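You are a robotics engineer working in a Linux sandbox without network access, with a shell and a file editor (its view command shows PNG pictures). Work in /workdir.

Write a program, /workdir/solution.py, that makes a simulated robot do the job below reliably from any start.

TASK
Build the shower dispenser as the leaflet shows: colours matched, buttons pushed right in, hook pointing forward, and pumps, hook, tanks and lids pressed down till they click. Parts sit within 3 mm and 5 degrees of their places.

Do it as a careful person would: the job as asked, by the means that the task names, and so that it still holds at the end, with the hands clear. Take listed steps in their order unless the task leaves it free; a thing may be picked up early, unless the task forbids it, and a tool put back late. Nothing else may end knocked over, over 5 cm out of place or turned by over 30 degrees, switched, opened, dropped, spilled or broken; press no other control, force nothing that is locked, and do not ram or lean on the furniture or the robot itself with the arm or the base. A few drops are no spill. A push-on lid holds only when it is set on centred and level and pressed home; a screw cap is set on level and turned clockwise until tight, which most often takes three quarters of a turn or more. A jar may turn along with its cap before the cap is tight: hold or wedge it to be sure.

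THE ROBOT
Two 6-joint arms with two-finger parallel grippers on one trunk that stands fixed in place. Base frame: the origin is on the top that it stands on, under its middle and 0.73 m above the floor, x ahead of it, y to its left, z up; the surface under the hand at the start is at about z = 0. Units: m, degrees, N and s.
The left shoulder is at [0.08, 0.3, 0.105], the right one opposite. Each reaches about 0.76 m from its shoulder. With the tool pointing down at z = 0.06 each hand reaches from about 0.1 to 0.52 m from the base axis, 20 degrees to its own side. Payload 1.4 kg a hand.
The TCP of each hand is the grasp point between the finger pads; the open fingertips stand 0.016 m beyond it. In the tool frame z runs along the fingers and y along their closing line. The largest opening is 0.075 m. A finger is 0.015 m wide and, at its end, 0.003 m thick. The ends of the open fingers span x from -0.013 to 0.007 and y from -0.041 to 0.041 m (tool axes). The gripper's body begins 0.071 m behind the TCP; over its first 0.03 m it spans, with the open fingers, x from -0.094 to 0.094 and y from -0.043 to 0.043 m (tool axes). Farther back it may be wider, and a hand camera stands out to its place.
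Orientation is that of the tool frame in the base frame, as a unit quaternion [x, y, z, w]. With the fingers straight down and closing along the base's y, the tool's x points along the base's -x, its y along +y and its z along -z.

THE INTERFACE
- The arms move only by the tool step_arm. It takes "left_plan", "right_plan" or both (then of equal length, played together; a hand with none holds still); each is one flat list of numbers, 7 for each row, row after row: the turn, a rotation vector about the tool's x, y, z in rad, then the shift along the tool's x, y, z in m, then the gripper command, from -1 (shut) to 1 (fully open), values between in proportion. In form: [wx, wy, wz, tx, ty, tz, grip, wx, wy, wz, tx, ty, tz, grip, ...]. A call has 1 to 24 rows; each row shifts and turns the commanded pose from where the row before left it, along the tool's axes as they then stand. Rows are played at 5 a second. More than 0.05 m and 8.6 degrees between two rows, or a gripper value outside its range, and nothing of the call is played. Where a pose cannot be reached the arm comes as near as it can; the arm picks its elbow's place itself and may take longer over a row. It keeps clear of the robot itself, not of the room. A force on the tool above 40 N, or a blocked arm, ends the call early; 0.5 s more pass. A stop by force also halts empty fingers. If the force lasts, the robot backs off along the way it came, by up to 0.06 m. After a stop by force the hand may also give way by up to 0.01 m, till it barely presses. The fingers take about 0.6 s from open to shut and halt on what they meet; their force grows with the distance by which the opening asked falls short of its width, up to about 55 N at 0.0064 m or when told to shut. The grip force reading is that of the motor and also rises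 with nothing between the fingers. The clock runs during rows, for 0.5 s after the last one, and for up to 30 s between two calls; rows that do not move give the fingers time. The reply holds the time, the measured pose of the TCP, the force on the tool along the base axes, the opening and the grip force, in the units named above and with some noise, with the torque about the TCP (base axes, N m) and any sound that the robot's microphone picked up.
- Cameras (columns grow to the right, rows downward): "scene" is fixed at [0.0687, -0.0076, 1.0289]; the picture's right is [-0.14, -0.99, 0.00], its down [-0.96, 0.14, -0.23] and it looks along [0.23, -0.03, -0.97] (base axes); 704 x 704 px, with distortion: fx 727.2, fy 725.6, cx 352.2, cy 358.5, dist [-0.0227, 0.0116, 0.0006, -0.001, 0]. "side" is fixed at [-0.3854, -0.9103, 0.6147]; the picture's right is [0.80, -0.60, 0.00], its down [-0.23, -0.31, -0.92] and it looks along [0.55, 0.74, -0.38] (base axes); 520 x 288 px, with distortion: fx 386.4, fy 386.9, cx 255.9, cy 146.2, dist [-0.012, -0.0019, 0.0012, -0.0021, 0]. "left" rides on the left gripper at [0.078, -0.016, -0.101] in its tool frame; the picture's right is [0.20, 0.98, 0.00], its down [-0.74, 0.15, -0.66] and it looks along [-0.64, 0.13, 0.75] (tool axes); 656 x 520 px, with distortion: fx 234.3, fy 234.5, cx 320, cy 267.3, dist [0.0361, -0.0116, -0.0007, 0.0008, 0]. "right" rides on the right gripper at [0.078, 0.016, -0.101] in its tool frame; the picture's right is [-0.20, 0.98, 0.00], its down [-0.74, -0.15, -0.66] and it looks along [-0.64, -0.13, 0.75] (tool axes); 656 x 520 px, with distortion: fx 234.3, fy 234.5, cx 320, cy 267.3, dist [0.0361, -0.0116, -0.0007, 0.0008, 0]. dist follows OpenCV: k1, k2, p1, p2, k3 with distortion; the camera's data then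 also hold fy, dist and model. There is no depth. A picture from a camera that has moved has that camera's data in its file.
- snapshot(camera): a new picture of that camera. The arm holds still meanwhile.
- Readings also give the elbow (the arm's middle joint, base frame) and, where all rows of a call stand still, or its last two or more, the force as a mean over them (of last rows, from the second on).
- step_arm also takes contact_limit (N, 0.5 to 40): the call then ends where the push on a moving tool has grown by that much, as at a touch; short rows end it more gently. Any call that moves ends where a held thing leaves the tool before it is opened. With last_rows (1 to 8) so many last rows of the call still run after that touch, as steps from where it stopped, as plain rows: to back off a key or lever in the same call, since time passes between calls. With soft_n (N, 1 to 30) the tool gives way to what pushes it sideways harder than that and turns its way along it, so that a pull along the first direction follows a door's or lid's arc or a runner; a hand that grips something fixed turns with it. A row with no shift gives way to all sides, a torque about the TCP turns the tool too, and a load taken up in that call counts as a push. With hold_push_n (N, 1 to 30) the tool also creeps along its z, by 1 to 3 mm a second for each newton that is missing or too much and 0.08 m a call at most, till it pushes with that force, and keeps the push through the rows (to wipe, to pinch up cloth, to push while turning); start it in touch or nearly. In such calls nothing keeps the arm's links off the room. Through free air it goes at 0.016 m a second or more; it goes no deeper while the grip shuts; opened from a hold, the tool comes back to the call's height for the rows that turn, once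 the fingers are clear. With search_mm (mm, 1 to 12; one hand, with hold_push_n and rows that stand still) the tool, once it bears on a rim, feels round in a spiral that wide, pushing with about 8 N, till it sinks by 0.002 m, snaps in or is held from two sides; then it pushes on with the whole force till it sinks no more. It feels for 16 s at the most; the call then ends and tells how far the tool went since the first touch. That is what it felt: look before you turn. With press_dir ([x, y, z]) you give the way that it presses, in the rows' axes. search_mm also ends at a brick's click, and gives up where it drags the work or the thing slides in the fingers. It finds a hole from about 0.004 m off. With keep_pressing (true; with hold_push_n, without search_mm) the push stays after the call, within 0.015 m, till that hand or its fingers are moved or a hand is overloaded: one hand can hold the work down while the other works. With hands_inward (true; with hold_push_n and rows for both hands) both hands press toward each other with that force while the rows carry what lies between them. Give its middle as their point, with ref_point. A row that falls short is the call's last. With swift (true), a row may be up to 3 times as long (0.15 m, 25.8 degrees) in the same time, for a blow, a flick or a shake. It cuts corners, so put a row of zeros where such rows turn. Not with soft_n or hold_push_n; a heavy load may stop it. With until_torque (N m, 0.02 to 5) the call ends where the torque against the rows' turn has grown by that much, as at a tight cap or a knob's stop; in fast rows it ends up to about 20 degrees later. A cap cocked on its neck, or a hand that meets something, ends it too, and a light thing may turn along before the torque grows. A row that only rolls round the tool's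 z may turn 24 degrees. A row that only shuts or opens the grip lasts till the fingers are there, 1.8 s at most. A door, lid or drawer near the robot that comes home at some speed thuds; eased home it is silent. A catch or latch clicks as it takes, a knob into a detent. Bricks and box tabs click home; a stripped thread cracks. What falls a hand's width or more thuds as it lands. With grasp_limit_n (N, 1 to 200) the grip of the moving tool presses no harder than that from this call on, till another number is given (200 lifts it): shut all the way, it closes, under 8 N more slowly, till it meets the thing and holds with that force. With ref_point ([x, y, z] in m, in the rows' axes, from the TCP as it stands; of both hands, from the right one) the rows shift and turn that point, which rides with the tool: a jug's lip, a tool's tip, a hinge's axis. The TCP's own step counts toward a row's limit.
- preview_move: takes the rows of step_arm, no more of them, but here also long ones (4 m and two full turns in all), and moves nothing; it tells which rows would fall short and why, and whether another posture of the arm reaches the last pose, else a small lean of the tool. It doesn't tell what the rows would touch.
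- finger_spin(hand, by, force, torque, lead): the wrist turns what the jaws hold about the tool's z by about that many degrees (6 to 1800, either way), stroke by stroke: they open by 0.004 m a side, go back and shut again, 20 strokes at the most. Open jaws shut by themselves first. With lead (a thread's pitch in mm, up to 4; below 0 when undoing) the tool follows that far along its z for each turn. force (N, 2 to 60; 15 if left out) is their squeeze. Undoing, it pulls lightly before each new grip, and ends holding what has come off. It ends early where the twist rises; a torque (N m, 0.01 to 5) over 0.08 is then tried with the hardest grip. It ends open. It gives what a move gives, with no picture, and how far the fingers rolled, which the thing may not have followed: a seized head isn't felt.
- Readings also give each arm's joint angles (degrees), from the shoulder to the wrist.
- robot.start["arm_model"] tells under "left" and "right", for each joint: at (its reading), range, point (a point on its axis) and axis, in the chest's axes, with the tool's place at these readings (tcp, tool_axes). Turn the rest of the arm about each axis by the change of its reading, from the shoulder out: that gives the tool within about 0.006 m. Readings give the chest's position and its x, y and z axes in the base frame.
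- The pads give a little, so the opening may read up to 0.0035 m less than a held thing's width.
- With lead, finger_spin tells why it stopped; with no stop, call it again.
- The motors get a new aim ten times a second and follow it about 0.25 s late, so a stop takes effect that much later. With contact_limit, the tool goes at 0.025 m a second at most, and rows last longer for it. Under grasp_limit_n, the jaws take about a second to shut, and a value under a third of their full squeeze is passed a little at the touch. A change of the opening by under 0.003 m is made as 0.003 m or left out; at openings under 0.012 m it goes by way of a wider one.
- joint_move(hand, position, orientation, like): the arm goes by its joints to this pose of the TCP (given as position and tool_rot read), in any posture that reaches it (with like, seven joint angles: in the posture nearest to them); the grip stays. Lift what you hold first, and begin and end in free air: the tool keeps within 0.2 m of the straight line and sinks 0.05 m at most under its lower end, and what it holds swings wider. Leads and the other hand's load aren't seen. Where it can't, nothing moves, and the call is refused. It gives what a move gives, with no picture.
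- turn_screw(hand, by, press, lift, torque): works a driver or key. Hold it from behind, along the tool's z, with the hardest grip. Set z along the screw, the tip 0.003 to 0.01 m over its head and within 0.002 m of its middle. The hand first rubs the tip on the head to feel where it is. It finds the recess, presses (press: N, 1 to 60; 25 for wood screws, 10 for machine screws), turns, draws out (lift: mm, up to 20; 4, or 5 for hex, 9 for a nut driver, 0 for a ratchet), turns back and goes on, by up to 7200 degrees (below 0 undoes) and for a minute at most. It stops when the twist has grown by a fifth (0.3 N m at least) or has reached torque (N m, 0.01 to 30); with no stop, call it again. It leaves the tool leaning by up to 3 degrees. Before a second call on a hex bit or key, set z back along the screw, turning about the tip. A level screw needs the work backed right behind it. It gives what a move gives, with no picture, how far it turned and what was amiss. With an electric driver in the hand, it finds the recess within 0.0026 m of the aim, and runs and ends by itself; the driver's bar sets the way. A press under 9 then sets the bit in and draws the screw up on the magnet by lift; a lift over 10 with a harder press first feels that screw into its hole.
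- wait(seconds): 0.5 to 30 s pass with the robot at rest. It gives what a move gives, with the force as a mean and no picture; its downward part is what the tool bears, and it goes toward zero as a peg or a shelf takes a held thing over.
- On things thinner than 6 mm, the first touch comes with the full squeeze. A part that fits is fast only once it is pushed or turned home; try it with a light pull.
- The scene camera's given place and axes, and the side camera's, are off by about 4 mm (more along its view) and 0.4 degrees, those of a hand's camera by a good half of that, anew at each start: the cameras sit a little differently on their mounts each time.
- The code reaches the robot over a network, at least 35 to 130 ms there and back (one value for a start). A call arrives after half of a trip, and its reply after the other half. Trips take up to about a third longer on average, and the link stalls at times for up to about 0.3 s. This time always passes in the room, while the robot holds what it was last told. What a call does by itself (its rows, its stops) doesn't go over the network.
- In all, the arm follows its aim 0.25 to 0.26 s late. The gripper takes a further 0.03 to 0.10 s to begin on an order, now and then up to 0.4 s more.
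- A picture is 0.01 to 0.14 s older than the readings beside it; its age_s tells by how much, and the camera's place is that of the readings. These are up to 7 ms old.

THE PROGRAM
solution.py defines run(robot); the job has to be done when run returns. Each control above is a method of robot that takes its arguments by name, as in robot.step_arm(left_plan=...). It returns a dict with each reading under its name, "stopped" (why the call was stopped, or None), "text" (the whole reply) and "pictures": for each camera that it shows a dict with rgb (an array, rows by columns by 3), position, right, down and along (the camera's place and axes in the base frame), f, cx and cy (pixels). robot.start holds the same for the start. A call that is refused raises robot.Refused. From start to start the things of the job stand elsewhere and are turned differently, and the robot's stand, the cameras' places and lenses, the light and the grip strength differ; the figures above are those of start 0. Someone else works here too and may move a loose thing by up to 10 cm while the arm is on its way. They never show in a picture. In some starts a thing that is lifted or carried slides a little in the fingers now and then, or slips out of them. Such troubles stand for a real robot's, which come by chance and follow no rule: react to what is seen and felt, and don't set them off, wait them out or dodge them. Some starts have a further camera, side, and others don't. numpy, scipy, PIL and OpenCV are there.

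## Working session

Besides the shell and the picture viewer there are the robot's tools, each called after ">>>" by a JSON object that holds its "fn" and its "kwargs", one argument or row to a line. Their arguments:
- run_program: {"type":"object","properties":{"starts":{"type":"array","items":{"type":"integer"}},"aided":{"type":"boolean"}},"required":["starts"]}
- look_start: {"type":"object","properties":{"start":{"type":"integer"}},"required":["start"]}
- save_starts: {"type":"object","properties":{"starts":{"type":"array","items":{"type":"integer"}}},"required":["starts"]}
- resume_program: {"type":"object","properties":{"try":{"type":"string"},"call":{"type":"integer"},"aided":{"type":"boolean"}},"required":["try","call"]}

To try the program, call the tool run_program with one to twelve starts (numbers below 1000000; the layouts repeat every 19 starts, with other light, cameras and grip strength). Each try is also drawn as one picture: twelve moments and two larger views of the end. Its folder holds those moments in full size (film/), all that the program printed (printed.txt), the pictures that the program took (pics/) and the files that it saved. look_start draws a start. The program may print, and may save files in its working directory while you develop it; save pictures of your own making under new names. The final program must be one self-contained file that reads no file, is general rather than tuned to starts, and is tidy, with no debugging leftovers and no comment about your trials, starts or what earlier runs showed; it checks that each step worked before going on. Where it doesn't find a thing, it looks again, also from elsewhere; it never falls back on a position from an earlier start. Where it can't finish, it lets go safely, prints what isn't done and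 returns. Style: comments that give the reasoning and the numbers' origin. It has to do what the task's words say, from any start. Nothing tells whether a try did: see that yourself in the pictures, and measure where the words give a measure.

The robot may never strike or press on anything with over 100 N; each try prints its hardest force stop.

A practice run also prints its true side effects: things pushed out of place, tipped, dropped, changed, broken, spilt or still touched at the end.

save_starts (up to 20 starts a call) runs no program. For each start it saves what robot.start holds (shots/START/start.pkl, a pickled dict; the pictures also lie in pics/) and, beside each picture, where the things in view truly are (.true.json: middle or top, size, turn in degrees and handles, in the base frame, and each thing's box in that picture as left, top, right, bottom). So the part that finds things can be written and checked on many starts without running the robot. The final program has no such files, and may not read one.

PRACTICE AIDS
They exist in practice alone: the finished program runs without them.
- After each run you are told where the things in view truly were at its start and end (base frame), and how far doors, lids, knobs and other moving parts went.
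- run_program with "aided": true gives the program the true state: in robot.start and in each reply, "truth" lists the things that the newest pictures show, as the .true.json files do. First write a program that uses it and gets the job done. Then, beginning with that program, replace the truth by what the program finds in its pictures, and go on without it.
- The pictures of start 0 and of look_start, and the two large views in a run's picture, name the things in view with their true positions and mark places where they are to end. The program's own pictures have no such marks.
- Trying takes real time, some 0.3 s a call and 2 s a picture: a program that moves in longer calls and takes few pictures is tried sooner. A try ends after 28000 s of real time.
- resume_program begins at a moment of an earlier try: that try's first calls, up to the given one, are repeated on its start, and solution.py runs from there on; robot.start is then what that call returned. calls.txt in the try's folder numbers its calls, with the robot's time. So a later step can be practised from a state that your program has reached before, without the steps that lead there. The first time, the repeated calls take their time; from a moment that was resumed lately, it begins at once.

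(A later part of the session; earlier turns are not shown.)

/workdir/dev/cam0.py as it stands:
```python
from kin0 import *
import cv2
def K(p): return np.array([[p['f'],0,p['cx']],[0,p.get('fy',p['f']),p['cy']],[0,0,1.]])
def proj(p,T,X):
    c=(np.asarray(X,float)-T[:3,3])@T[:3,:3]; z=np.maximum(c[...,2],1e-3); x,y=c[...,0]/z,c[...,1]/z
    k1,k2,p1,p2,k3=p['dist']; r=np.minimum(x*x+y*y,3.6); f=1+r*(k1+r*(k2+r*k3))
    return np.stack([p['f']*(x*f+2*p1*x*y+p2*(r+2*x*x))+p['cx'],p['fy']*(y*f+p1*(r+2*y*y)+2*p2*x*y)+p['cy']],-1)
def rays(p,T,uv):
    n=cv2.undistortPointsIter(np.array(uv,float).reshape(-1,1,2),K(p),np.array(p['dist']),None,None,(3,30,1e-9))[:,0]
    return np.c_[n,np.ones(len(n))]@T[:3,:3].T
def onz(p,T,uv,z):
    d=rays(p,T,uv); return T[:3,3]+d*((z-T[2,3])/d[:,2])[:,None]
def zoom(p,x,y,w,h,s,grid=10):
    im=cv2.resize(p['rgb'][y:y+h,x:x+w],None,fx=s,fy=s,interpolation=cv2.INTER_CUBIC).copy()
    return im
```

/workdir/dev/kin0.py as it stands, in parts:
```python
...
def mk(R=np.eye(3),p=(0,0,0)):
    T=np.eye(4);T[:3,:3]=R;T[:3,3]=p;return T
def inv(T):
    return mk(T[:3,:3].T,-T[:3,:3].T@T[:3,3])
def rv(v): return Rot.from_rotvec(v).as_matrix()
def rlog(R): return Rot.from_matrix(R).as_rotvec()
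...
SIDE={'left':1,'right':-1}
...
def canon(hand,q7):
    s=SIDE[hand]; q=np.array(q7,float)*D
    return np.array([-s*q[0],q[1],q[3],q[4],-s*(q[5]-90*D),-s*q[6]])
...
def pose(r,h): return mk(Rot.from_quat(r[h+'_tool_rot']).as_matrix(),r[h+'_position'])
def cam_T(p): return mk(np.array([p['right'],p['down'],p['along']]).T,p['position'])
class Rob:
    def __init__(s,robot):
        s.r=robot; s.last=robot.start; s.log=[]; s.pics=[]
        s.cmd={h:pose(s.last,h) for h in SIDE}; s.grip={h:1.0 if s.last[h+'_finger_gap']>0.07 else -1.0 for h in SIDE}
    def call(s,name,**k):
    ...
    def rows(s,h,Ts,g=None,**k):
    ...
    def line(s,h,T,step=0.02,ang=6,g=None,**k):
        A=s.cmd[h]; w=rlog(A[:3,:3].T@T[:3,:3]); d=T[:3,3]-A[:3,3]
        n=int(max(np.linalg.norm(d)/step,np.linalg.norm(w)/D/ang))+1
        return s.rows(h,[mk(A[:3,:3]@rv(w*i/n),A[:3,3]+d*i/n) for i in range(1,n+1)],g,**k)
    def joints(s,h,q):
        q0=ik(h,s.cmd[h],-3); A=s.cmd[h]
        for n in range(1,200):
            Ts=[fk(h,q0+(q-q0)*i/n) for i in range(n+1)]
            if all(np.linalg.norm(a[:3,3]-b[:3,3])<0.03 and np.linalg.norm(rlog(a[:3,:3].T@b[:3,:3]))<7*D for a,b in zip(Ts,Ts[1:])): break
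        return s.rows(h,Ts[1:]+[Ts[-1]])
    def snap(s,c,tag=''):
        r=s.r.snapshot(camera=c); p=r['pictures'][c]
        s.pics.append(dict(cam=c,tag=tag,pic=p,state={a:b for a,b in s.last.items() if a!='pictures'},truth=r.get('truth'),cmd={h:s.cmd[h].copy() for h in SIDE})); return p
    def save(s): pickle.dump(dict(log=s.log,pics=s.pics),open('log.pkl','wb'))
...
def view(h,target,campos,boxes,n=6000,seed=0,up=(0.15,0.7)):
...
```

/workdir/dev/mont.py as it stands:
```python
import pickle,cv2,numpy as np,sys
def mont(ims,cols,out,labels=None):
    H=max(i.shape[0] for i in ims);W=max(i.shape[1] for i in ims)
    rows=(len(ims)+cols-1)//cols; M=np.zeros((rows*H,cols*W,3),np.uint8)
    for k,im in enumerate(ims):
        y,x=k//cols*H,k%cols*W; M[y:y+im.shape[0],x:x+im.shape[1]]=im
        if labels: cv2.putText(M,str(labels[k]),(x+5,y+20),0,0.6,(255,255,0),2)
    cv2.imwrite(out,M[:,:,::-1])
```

View /workdir/v/a.png

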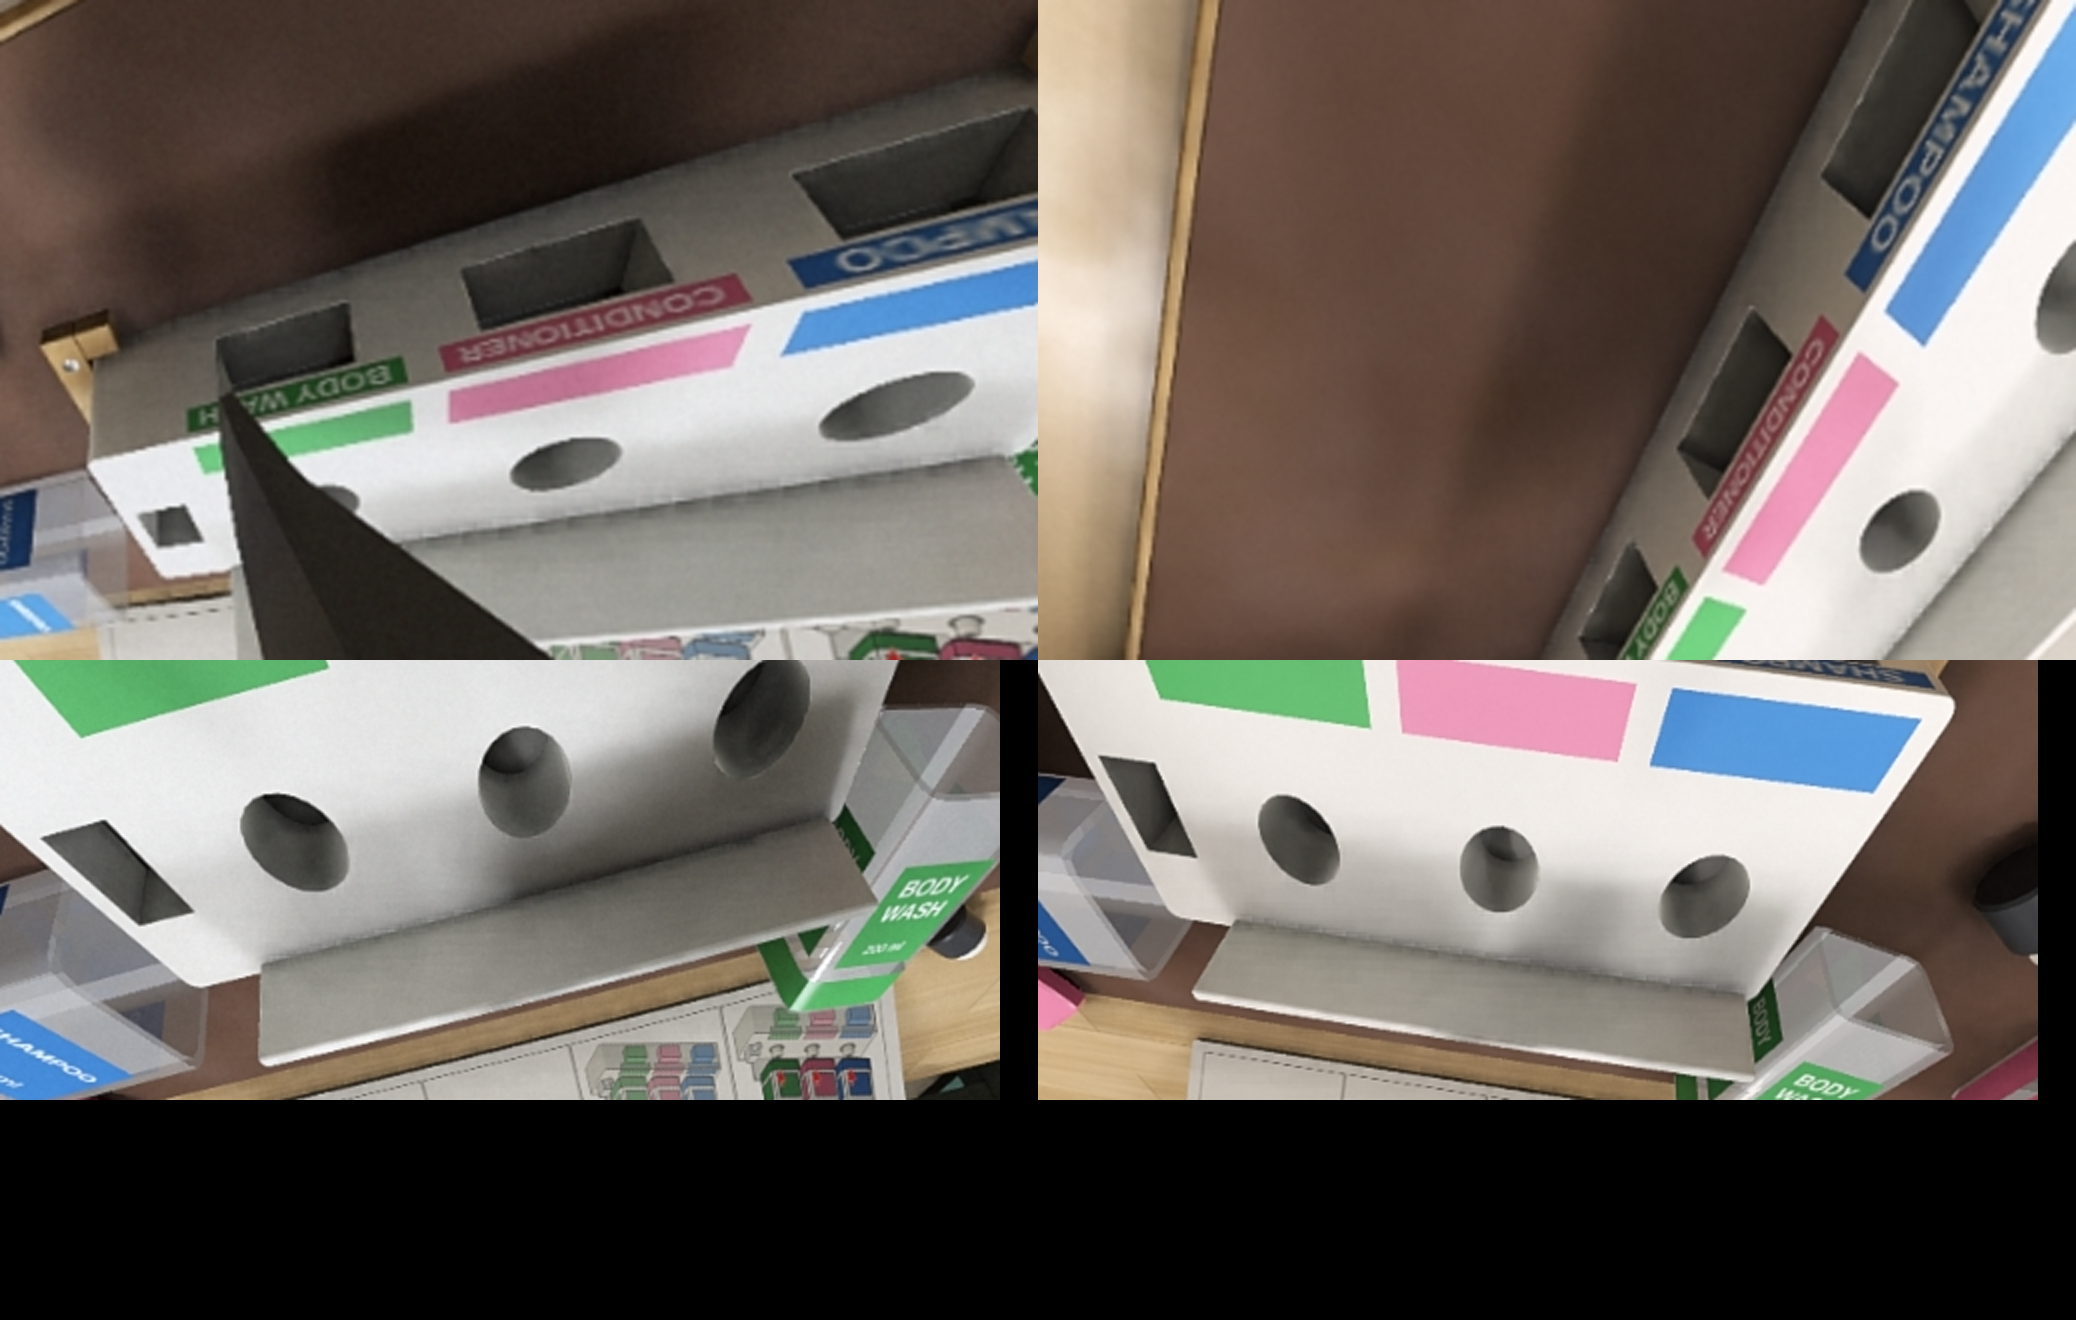

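```bash
cd /workdir/dev && cat > fit0.py <<'EOF'
from cam0 import *
from scipy.optimize import least_squares
def samp(img,uv):
    sh=uv.shape[:-1]; m=uv.reshape(-1,2).astype(np.float32); n=len(m); pad=(-n)%1000
    m=np.vstack([m,np.zeros((pad,2),np.float32)]).reshape(-1,1000,2)
    o=cv2.remap(img,m,None,cv2.INTER_LINEAR,borderMode=cv2.BORDER_REPLICATE)
    return o.reshape(-1,*img.shape[2:])[:n].reshape(*sh,*img.shape[2:])
sg=lambda x:1/(1+np.exp(-np.clip(x,-20,20)))
KINDS=['blue','pink','green','bright','dark','cool','any','brown']
def feats(rgb):
    L=np.log(rgb.astype(np.float32)+8); R,G,B=L[...,0],L[...,1],L[...,2]; I=L.mean(-1)
    return np.stack([sg((np.minimum(B-R-0.1,(B-G)*2+0.1)-0.15)/0.07),sg((np.minimum(R-G-0.08,(B-G)*2)-0.12)/0.06),sg((np.minimum(G-R,G-B)-0.13)/0.05),I*2,-I*2,sg((0.2-(R-B))/0.05),I*0,sg((R-G-0.22)/0.04)],-1).astype(np.float32)
class E:
    def __init__(s): s.P=[];s.d=[];s.t=[];s.n=[];s.k=[];s.g=[]
    def seg(s,a,b,n,kind,m=8,g=''):
        a,b,n=map(lambda x:np.array(x,float),(a,b,n)); t=(b-a)/np.linalg.norm(b-a)
        for u in np.linspace(0.1,0.9,m) if m>1 else [0.5]:
            s.P.append(a+(b-a)*u); s.t.append(t); s.n.append(n); s.d.append(np.cross(n,t)); s.k.append(KINDS.index(kind)); s.g.append(g)
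    def rect(s,c,u,v,kind,m=6,g=''):
        c,u,v=map(lambda x:np.array(x,float),(c,u,v)); n=np.cross(u,v); n/=np.linalg.norm(n)
        Q=[c-u-v,c+u-v,c+u+v,c-u+v]
        for i in range(4): s.seg(Q[i],Q[(i+1)%4],n,kind,m,g)
    def circ(s,c,r,kind,m=24,g=''):
        for a in np.arange(m)*2*np.pi/m:
            e=np.array([np.cos(a),np.sin(a),0]); t=np.array([-e[1],e[0],0]); p=np.array(c)+r*e
            s.seg(p-t*1e-3,p+t*1e-3,[0,0,1],kind,1,g)
    def done(s):
        for k in 'P d t n k g'.split(): setattr(s,k,np.array(getattr(s,k)))
        return s
def hit(o,P,lo,hi):
    d=P-o; t1=(lo-o)/d; t2=(hi-o)/d
    a=np.minimum(t1,t2).max(1); b=np.maximum(t1,t2).min(1); return (a<b)&(a<1)&(b>0)
def search(p,F,uv,nr,k,rad):
    s=np.arange(-rad-3,rad+3.01,0.5); U=uv[:,None]+s[None,:,None]*nr[:,None]
    f=samp(F[...,:4].copy(),U); f=np.concatenate([f,samp(F[...,4:].copy(),U)],-1)[np.arange(len(uv)),:,k]
    C=samp(p['rgb'].astype(np.float32),U)
    g=np.linalg.norm(C[:,7:-5]-C[:,5:-7],axis=-1); n=g.shape[1]
    resp=np.clip((f[:,9:9+n]+f[:,12:12+n]-f[:,3:3+n]-f[:,0:n])/2,0,1); resp[k==6]=0.7
    sc=resp*g/(g+15)*np.exp(-0.5*(s[6:-6]/rad)**2)
    pk=np.zeros_like(g,bool); pk[:,1:-1]=(g[:,1:-1]>=g[:,2:])&(g[:,1:-1]>g[:,:-2]); sc=sc*pk
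    j=np.clip(sc.argmax(1),1,n-2); i=np.arange(len(j)); a,b,c=g[i,j-1],g[i,j],g[i,j+1]
    return s[6:-6][j]+0.5*np.clip(0.5*(a-c)/np.minimum(a-2*b+c,-1e-6),-1,1), sc[i,j]
def look(p,T,M,mask,boxes=()):
    o=T[:3,3]; v=o-M.P; v/=np.linalg.norm(v,axis=1)[:,None]
    ok=(v*M.n).sum(1)>0.12; c=(M.P-o)@T[:3,:3]; ok&=(c[:,2]>0.02)&(np.hypot(c[:,0],c[:,1])<1.85*c[:,2])
    for lo,hi in boxes: ok&=~hit(o,M.P,np.array(lo),np.array(hi))
    uv=proj(p,T,M.P); h,w=p['rgb'].shape[:2]; ok&=(uv[:,0]>3)&(uv[:,0]<w-4)&(uv[:,1]>3)&(uv[:,1]<h-4)
    if mask is not None: ok[ok]&=~mask[uv[ok,1].astype(int),uv[ok,0].astype(int)]
    t=proj(p,T,M.P+1e-4*M.t)-uv; nr=np.c_[-t[:,1],t[:,0]]; nr/=np.linalg.norm(nr,axis=1)[:,None]+1e-12
    nr*=np.sign(((proj(p,T,M.P+1e-4*M.d)-uv)*nr).sum(1))[:,None]
    i=np.where(ok)[0]; return i,uv[i],nr[i]
def step(T,x): return T@mk(rv(x[:3]),x[3:6])
def fitcam(p,T0,M,mask,boxes,rads=(20,14,10,7,5,3,2,2),coarse=True,sig=(0.06,0.01)):
    F=feats(cv2.GaussianBlur(p['rgb'],(0,0),0.7)); T=T0
    if coarse:
        rng=np.random.default_rng(0); i,uv,nr=look(p,T,M,mask,boxes); Fb=cv2.GaussianBlur(F,(0,0),2); h,w=F.shape[:2]
        mu=np.zeros(6); sd=np.array([sig[0]*0.7]*3+[sig[1]*0.6]*3)
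        for it in range(6):
            X=mu+rng.normal(size=(400,6))*sd; S=[]
            for x in X:
                u=proj(p,step(T0,x),M.P[i]); g=lambda U:Fb[np.clip(U[:,1].astype(int),0,h-1),np.clip(U[:,0].astype(int),0,w-1),M.k[i]]
                S.append(np.clip(g(u+(7-it)*nr+.5)-g(u-(7-it)*nr+.5),-.5,1).sum())
            b=X[np.argsort(S)[-20:]]; mu=b.mean(0); sd=0.3*sd+0.7*b.std(0)
        T=step(T0,mu); rads=rads[2:]
    for rad in rads:
        i,uv,nr=look(p,T,M,mask,boxes); off,w=search(p,F,uv,nr,M.k[i],rad); tg=uv+off[:,None]*nr
        def res(x):
            Tn=step(T,x); d=inv(T0)@Tn
            return np.r_[((proj(p,Tn,M.P[i])-tg)*nr).sum(1)*np.sqrt(w),rlog(d[:3,:3])/sig[0]*0.3,d[:3,3]/sig[1]*0.3]
        r=least_squares(res,np.zeros(6),loss='cauchy',f_scale=max(rad/6,0.3),x_scale=1e-3,max_nfev=10); T=step(T,r.x)
    e=((proj(p,T,M.P[i])-tg)*nr).sum(1)
    return T,(i,tg,nr,w,e)
def draw(p,T,M,mask,boxes,s=1):
    im=cv2.resize(p['rgb'],None,fx=s,fy=s,interpolation=cv2.INTER_CUBIC); i,uv,nr=look(p,T,M,mask,boxes)
    for u in uv: cv2.circle(im,tuple(np.round(((u+.5)*s-.5)*16).astype(int)),16,(255,0,0),-1,cv2.LINE_AA,4)
    return im
BP=dict(deck=62,pitch=63.5,y0=12.5,hx=7.5,hr=12.2,sx0=-35,sx1=-23,sw=27.5,front=-40.5,back=40.5,yl=111,yr=-111,kx=4.5,ky=-96.5,kl=12.3,kw=8.2,ww=18.3,wz0=28,wz1=50,lz0=52,lz1=61,lw=28,px=36.5,py0=-83,py1=106,bx0=-136,bx1=144,by0=-347,by1=373,top=102)
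def body(b,c=(0.318,0.012,0)):
    b={k:v/1000 for k,v in b.items()}; M=E(); z=b['deck']; f=b['front']
    for j,col in zip((1,0,-1),('blue','pink','green')):
        y=b['y0']+j*b['pitch']
        M.rect([(b['sx0']+b['sx1'])/2,y,z],[(b['sx1']-b['sx0'])/2,0,0],[0,b['sw'],0],col,8,'stripe')
        M.circ([b['hx'],y,z],b['hr'],'dark',24,'hole')
        M.rect([f,y,(b['wz0']+b['wz1'])/2],[0,-b['ww'],0],[0,0,(b['wz1']-b['wz0'])/2],'dark',6,'win')
        M.rect([f,y,(b['lz0']+b['lz1'])/2],[0,-b['lw'],0],[0,0,(b['lz1']-b['lz0'])/2],col,5,'lab')
    M.rect([b['kx'],b['ky'],z],[b['kl'],0,0],[0,b['kw'],0],'dark',6,'slot')
    up=[0,0,1]
    M.seg([f,b['yl'],z],[f,b['yr'],z],up,'bright',20,'front'); M.seg([f,b['yr'],z],[b['back'],b['yr'],z],up,'bright',12,'yr'); M.seg([b['back'],b['yl'],z],[f,b['yl'],z],up,'bright',12,'yl')
    M.seg([b['back'],b['yr'],z],[b['back'],b['py0'],z],up,'bright',5,'back')
    M.seg([b['back'],b['py0'],b['top']],[b['back'],b['py1'],b['top']],up,'bright',20,'top')
    M.seg([b['px'],b['py1'],b['top']],[b['px'],b['py0'],b['top']],up,'bright',20,'top2')
    M.seg([b['px'],b['py0'],z],[b['px'],b['py0'],b['top']],[-1,0,0],'any',6,'py0');M.seg([b['px'],b['py1'],b['top']],[b['px'],b['py1'],z],[-1,0,0],'any',6,'py1')
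    M.seg([f,0.09,0.012],[f,-0.09,0.012],[-1,0,0],'cool',14,'foot')
    M.rect([(b['bx0']+b['bx1'])/2,(b['by0']+b['by1'])/2,0.012],[(b['bx1']-b['bx0'])/2,0,0],[0,(b['by1']-b['by0'])/2,0],'brown',50,'board')
    M.done(); M.P=M.P+c; return M
def bodyboxes(c=(0.318,0.012,0)):
    c=np.array(c); return [(c+[-0.038,-0.108,0],c+[0.038,0.108,0.058]),(c+[0.038,-0.08,0.05],c+[0.039,0.10,0.1])]
def gmask(P,h):
    A=np.array([p['pic']['rgb'].max(-1) for p in P if p['cam']==h and p['state'][h+'_finger_gap']>0.07])
    m=(np.median(A,0)<85)&(np.percentile(A,75,axis=0)<110); m[:215]=0; m[400:,150:500]=1
    return cv2.dilate(cv2.morphologyEx(m.astype(np.uint8),cv2.MORPH_OPEN,np.ones((3,3))),np.ones((9,9)))>0
EOF
cat > t1.py <<'EOF'
from fit0 import *
from mont import *
P=pickle.load(open('../runs/003_start0/log.pkl','rb'))['pics']
masks={h:gmask(P,h) for h in SIDE}; M=body(BP); ims=[]; out={}
I=[2,3,4,5,6,7,8,9,11,12,22,23,24,27]
for i in I:
    p=P[i]['pic']; h=P[i]['cam']; T0=cam_T(p); T,(j,tg,nr,w,e)=fitcam(p,T0,M,masks[h],bodyboxes()); out[i]=T
    H=pose(P[i]['state'],h); d=inv(H)@T@inv(T0)@H
    print(i,h,len(j),np.round(np.mean((abs(e)<1)&(w>.2)),2),np.round(rlog(d[:3,:3])/D,1),np.round(d[:3,3]*1000,1),np.round(canon(h,P[i]['state'][h+'_joint angles'])/D))
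    ims.append(draw(p,T,M,masks[h],bodyboxes())[:330])
pickle.dump(out,open('cams.pkl','wb'))
mont(ims[:12],3,'../v/a.png',I)
EOF
python3 t1.py
```

```text
2 right 230 0.54 [ 1.  -2.3  2.5] [ 2.3  2.8 -1.5] [48. 20. 75. 59. 14. 39.]
3 right 158 0.64 [ 0.2 -2.   2.3] [ 1.5  3.7 -4.3] [ 32.  -7. 114.  42.  11.  66.]
4 right 439 0.6 [ 1.1 -2.4  2.4] [ 3.2  3.8 -1.3] [50. 33. 54. 75. 10. 48.]
5 right 406 0.75 [ 0.7 -2.4  2.7] [-1.3  4.9  0.7] [ 56.   4. 100.  78.  16.  68.]
6 right 380 0.72 [ 2.3 -1.1  2.7] [-0.6  4.9 -1.9] [81. 32. 78. 69. 57.  4.]
7 right 373 0.71 [ 1.9 -0.1  1.9] [ 2.4  3.7 -0.4] [ 17.  -1. 115.  30. -46. -19.]
8 right 383 0.61 [0.5 2.  2.2] [0.8 5.  0.4] [ 32.  13.  86.  64. -39. -89.]
9 right 53 0.94 [-1.  -1.8  2.5] [-0.6 -0.6 -2.5] [  4. -11. 119.  76. -11.  82.]
11 right 322 0.66 [-0.6  1.4  2.8] [ 2.6  2.9 -3.6] [  44.  -13.  119.   74.  -21. -106.]
12 right 192 0.81 [ 2.  -1.1  2.5] [ 1.7  1.6 -4.3] [  9.  -8. 116.  62.  -2.  -6.]
22 left 325 0.66 [-2.4 -3.3  0.8] [ 1.4 -3.4 -1.1] [-41.  15.  81.  63.  -6. -33.]
23 left 344 0.61 [-0.3  2.4  0.4] [-0.4  4.7 -1.8] [-50. -40. 151.  12.  15.  76.]
24 left 445 0.69 [-3.  -0.4  0.7] [-6.6 -1.1 -4.7] [-66.  18.  85.  66. -25.   2.]
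27 left 370 0.72 [-2.6  3.   0.6] [-3.2  3.  -9.9] [-48. -15. 119.  56. -12.  61.]
```

View /workdir/v/a.png

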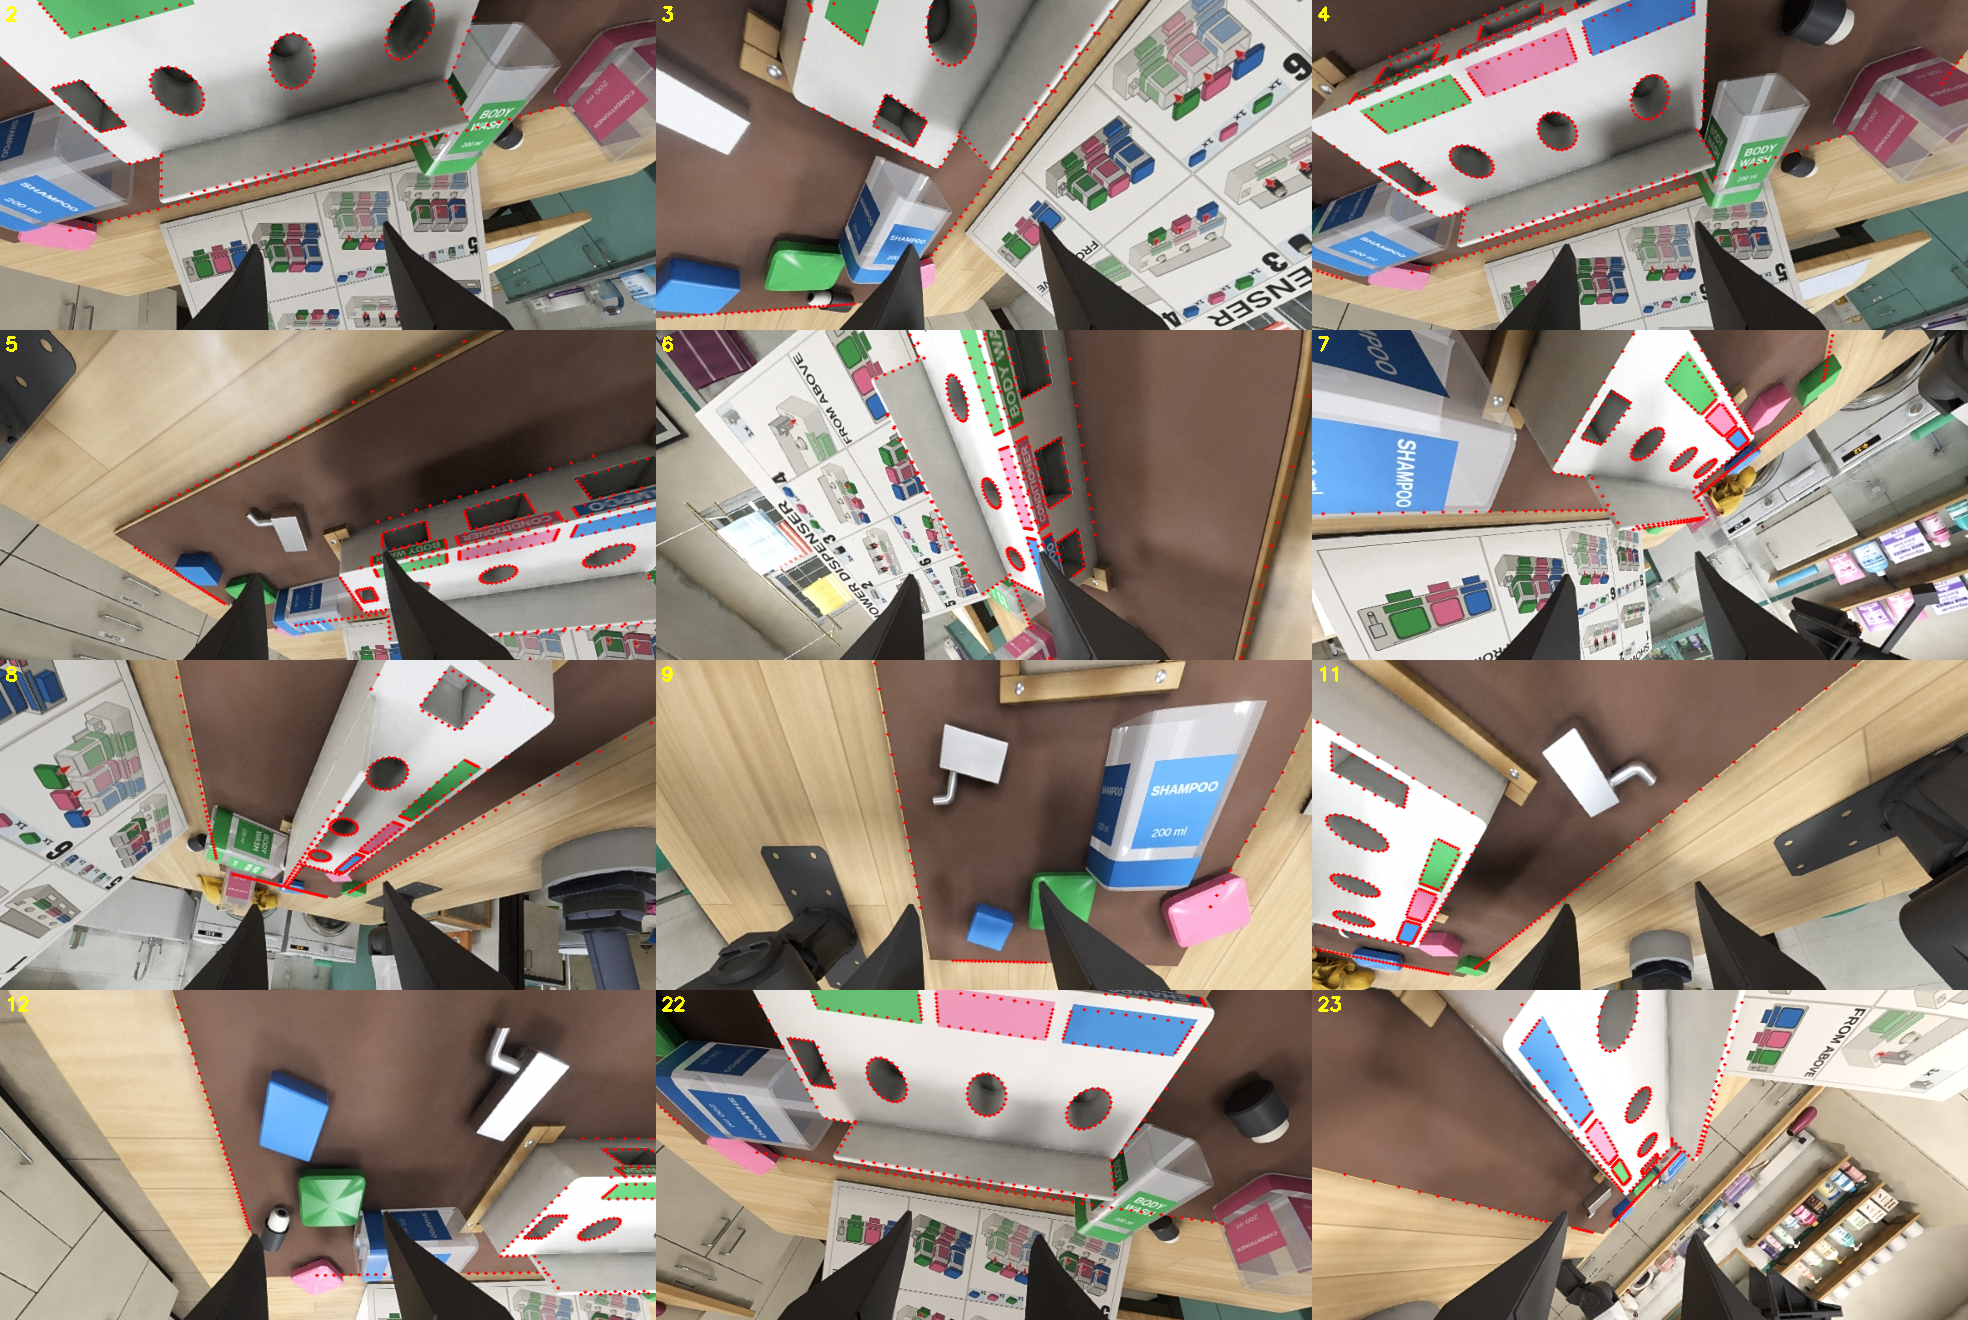

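```bash
cd /workdir/dev && cat > t2.py <<'EOF'
from fit0 import *
from mont import *
P=pickle.load(open('../runs/003_start0/log.pkl','rb'))['pics']
masks={h:gmask(P,h) for h in SIDE}; cams=pickle.load(open('cams.pkl','rb'))
I=[i for i in cams if i!=9]; b=dict(BP)
free=[k for k in b if k not in('front','yl','yr','top')]
F={i:feats(cv2.GaussianBlur(P[i]['pic']['rgb'],(0,0),0.7)) for i in I}
for rad in (5,4,3,2,2):
    M=body(b); obs={}
    for i in I:
        p=P[i]['pic']; j,uv,nr=look(p,cams[i],M,masks[P[i]['cam']],bodyboxes()); off,w=search(p,F[i],uv,nr,M.k[j],rad); obs[i]=(j,uv+off[:,None]*nr,nr,w)
    J=[]
    for k in free:
        c=dict(b); c[k]+=1; J.append(body(c).P-M.P)
    J=np.array(J)
    def res(x,raw=False):
        X=M.P+np.tensordot(x[:len(free)],J,1); r=[]
        for n,i in enumerate(I):
            j,tg,nr,w=obs[i]; e=((proj(P[i]['pic'],step(cams[i],x[len(free)+6*n:][:6]*1e-3),X[j])-tg)*nr).sum(1); r.append(e*np.sqrt(w))
        return np.concatenate(r+[x[:len(free)]*0.05])
    r=least_squares(res,np.zeros(len(free)+6*len(I)),loss='cauchy',f_scale=max(0.3,rad/6),max_nfev=12)
    for n,k in enumerate(free): b[k]+=r.x[n]
    for n,i in enumerate(I): cams[i]=step(cams[i],r.x[len(free)+6*n:][:6]*1e-3)
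    print(rad,np.median(abs(r.fun)))
print({k:round(float(v),2) for k,v in b.items()})
pickle.dump((b,cams),open('cams2.pkl','wb'))
for h in SIDE:
    S=[i for i in I if P[i]['cam']==h]
    def res(x):
        r=[]
        for i in S:
            H=pose(P[i]['state'],h); q=ik(h,H,-5); C=inv(H)@cam_T(P[i]['pic'])
            d=inv(fk(h,q+x[:6]*D)@C@mk(rv(x[6:9]*D),x[9:12]/1000))@cams[i]; r+=list(rlog(d[:3,:3])/D*3)+list(d[:3,3]*1000)
        return np.r_[r,x[:6]*0.1,x[6:9]/0.25,x[9:]/2]
    r=least_squares(res,np.zeros(12)); print(h,np.round(r.x,2)); print(np.round(r.fun[:-12].reshape(-1,6)/[3,3,3,1,1,1],2))
EOF
python3 t2.py
```

```text
5 0.13318758663093333
4 0.11123134835775987
3 0.10061743702011001
2 0.0920788290711264
2 0.09118103818139608
{'deck': 62.56, 'pitch': 64.03, 'y0': 13.03, 'hx': 7.47, 'hr': 12.42, 'sx0': -36.31, 'sx1': -22.46, 'sw': 27.92, 'front': -40.5, 'back': 40.39, 'yl': 111.0, 'yr': -111.0, 'kx': 4.45, 'ky': -97.44, 'kl': 12.49, 'kw': 8.44, 'ww': 18.51, 'wz0': 27.11, 'wz1': 49.65, 'lz0': 51.38, 'lz1': 60.17, 'lw': 27.97, 'px': 36.53, 'py0': -84.39, 'py1': 106.45, 'bx0': -133.43, 'bx1': 142.56, 'by0': -345.4, 'by1': 371.49, 'top': 102.0}
left [-2.3  -0.12  0.04 -0.64 -4.27 -0.92  0.17  0.02  0.02  0.02  1.47 -0.76]
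[[-0.07  0.24 -0.19  1.36 -0.65 -0.49]
 [ 0.17 -0.3   0.55  1.13  0.54  0.11]
 [ 0.47  0.07 -0.02 -1.14 -0.59  0.8 ]
 [-0.28  0.03 -0.31 -1.34  1.07 -0.61]]
right [ 0.99 -0.37  0.91 -1.03  2.13  3.42 -0.14 -0.2  -0.25  1.44  1.35 -2.91]
[[-0.03 -0.25 -0.19 -0.94 -0.47  0.58]
 [ 0.04  0.22 -0.01 -0.42  1.29 -1.46]
 [-0.14 -0.19 -0.2  -0.9  -1.73  0.24]
 [-0.13 -0.21  0.22  0.26 -1.62 -0.94]
 [ 0.63 -0.04 -0.59  2.4  -1.89  1.98]
 [-0.55  0.24 -0.14  0.17  0.9   0.01]
 [ 0.09 -0.23 -0.18  0.55  1.44  0.22]
 [ 0.23 -0.32  0.04  0.    1.78  0.75]
 [-0.37  0.44  0.61 -0.76  0.63 -2.11]]
```

```bash
cd /workdir
cat > solution.py <<'EOF'
import sys; sys.path.insert(0,'/workdir/dev')
from kin0 import *
def run(robot):
    R=Rob(robot)
    home={h:np.array([0,-10,75,75,0,0])*D for h in SIDE}
    for h in SIDE: R.joints(h,home[h])
    for g in (1,0.5,0,-0.5,-1):
        for h in SIDE:
            R.rows(h,[R.cmd[h]]*4,g); R.snap(h,f'g{g}')
    for roll in (0,90,-90):
        for g in (1,-1):
            R.joints('left',np.array([-75,-40,80,50,0,roll])*D); R.rows('left',[R.cmd['left']]*5,g); R.snap('scene',f'{roll} {g}')
    R.joints('left',np.array([-50,-40,95,35,-20,0])*D)
    for roll in (0,90,-90,45,-45):
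        R.joints('left',np.array([-50,-40,95,35,-20,roll])*D); R.rows('left',[R.cmd['left']]*5,1)
        if roll==0:
            T=R.cmd['left']; tg=T[:3,3]-0.03*T[:3,2]
            q=view('right',tg,tg+[-0.08,-0.15,0.1],[(tg-0.06,tg+0.06),(np.array([-1,-1,-1]),np.array([1,1,0.12])),(np.array([-.1,-.07,-1]),np.array([.1,.07,1]))],up=(0.3,0.5)); print(tg,q/D)
            R.joints('right',q)
        R.snap('right',f'side {roll}')
    R.save()
EOF
```

```text
(no output)
```

>>> {"fn": "run_program", "kwargs": {
  "starts": [0]
}}

```text
start 0: the program ran to its end; ended at 85 s after 59 calls; force stops 0; side effects: none; picture: runs/004_start0/film.png
truly, at the start (base frame, m): blue push button middle [0.257, -0.278, 0.023], turned 70.0 degrees; pink push button middle [0.255, 0.2, 0.023], turned 135.0 degrees; green push button middle [0.196, 0.261, 0.023], turned 82.0 degrees; pump unit middle [0.488, 0.269, 0.012], turned 53.0 degrees; blue shampoo tank middle [0.366, -0.174, 0.039], turned 85.0 degrees; blue tank lid middle [0.31, 0.34, 0.021], turned -80.0 degrees; pump unit middle [0.336, 0.217, 0.024], turned 64.0 degrees; pink conditioner tank middle [0.412, 0.305, 0.06], turned -90.0 degrees; pink tank lid middle [0.448, -0.261, 0.021], turned -148.0 degrees; pump unit middle [0.356, -0.303, 0.024], turned 158.0 degrees; green body wash tank middle [0.408, 0.168, 0.039], turned 168.0 degrees; green tank lid middle [0.322, -0.25, 0.021], turned -90.0 degrees; flannel hook middle [0.242, -0.149, 0.02], turned -110.0 degrees; small yellow t-shirt middle [0.407, 0.529, 0.028], its own corners (two of the hem, then the upper outer ends) [[0.344, 0.547, 0.002], [0.373, 0.46, 0.002], [0.403, 0.433, 0.001], [0.363, 0.611, 0.001]], the middle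 of its top edge [0.507, 0.508, 0.002], 20% lying open; brown work board middle [0.322, 0.025, 0.01], turned -90.0 degrees; dispenser body middle [0.318, 0.012, 0.057], turned -90.0 degrees
truly, at the end (base frame, m): blue push button middle [0.257, -0.278, 0.023], turned 70.0 degrees; pink push button middle [0.255, 0.2, 0.023], turned 135.0 degrees; green push button middle [0.196, 0.261, 0.023], turned 82.0 degrees; pump unit middle [0.488, 0.269, 0.012], turned 53.0 degrees; blue shampoo tank middle [0.366, -0.174, 0.039], turned 85.0 degrees; blue tank lid middle [0.31, 0.34, 0.021], turned -80.0 degrees; pump unit middle [0.336, 0.217, 0.024], turned 64.0 degrees; pink conditioner tank middle [0.412, 0.305, 0.06], turned -90.0 degrees; pink tank lid middle [0.448, -0.261, 0.021], turned -148.0 degrees; pump unit middle [0.356, -0.303, 0.024], turned 158.0 degrees; green body wash tank middle [0.408, 0.168, 0.039], turned 168.0 degrees; green tank lid middle [0.322, -0.25, 0.021], turned -90.0 degrees; flannel hook middle [0.242, -0.149, 0.02], turned -110.0 degrees; dispenser body middle [0.318, 0.012, 0.057], turned -90.0 degrees
[0.23624882 0.16247856 0.45287875] [ 48.573519     2.8471175   56.72392694  51.40149597 -28.6153963
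 100.2850523 ]
```

```bash
cd /workdir/dev && cat > t3.py <<'EOF'
from fit0 import *
from mont import *
P=pickle.load(open('../runs/004_start0/log.pkl','rb'))['pics']
OFFS={'left':np.array([-2.3,-0.12,0.04,-0.64,-4.27,-0.92])*D,'right':np.array([0.99,-0.37,0.91,-1.03,2.13,3.42])*D}
def true(s,h): return fk(h,ik(h,pose(s,h),-5)+OFFS[h])
def rect(p,C,H,ax,off,s=2.5):
    a=np.arange(-120,120,1/s); z=np.arange(-240,40,1/s); A,Z=np.meshgrid(a,z); X=np.zeros(A.shape+(3,)); X[...,ax]=A; X[...,2]=Z; X[...,1-ax]=off
    im=samp(p['rgb'],proj(p,C,X/1000@H[:3,:3].T+H[:3,3])); im=(255*(im/255.)**0.6).astype(np.uint8)
    for v in range(-120,121,20): cv2.line(im,(int((v+120)*s),0),(int((v+120)*s),700),(255,0,0) if v==0 else (0,200,255),1)
    for v in range(-240,41,20): cv2.line(im,(0,int((v+240)*s)),(600,int((v+240)*s)),(255,0,0) if v==0 else (0,200,255),1)
    return im
ims=[]
for i,ax,off in((10,1,-30),(11,1,-30),(12,0,0)):
    ims.append(rect(P[i]['pic'],cam_T(P[i]['pic']),true(P[i]['state'],'left'),ax,off))
mont(ims,3,'../v/a.png')
mont([(255*(P[i]['pic']['rgb'][:300,100:560]/255.)**0.6).astype(np.uint8) for i in range(16,21)]+[P[0]['pic']['rgb'][200:500,100:560]],3,'../v/b.png')
EOF
python3 t3.py
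```

```text
(no output)
```

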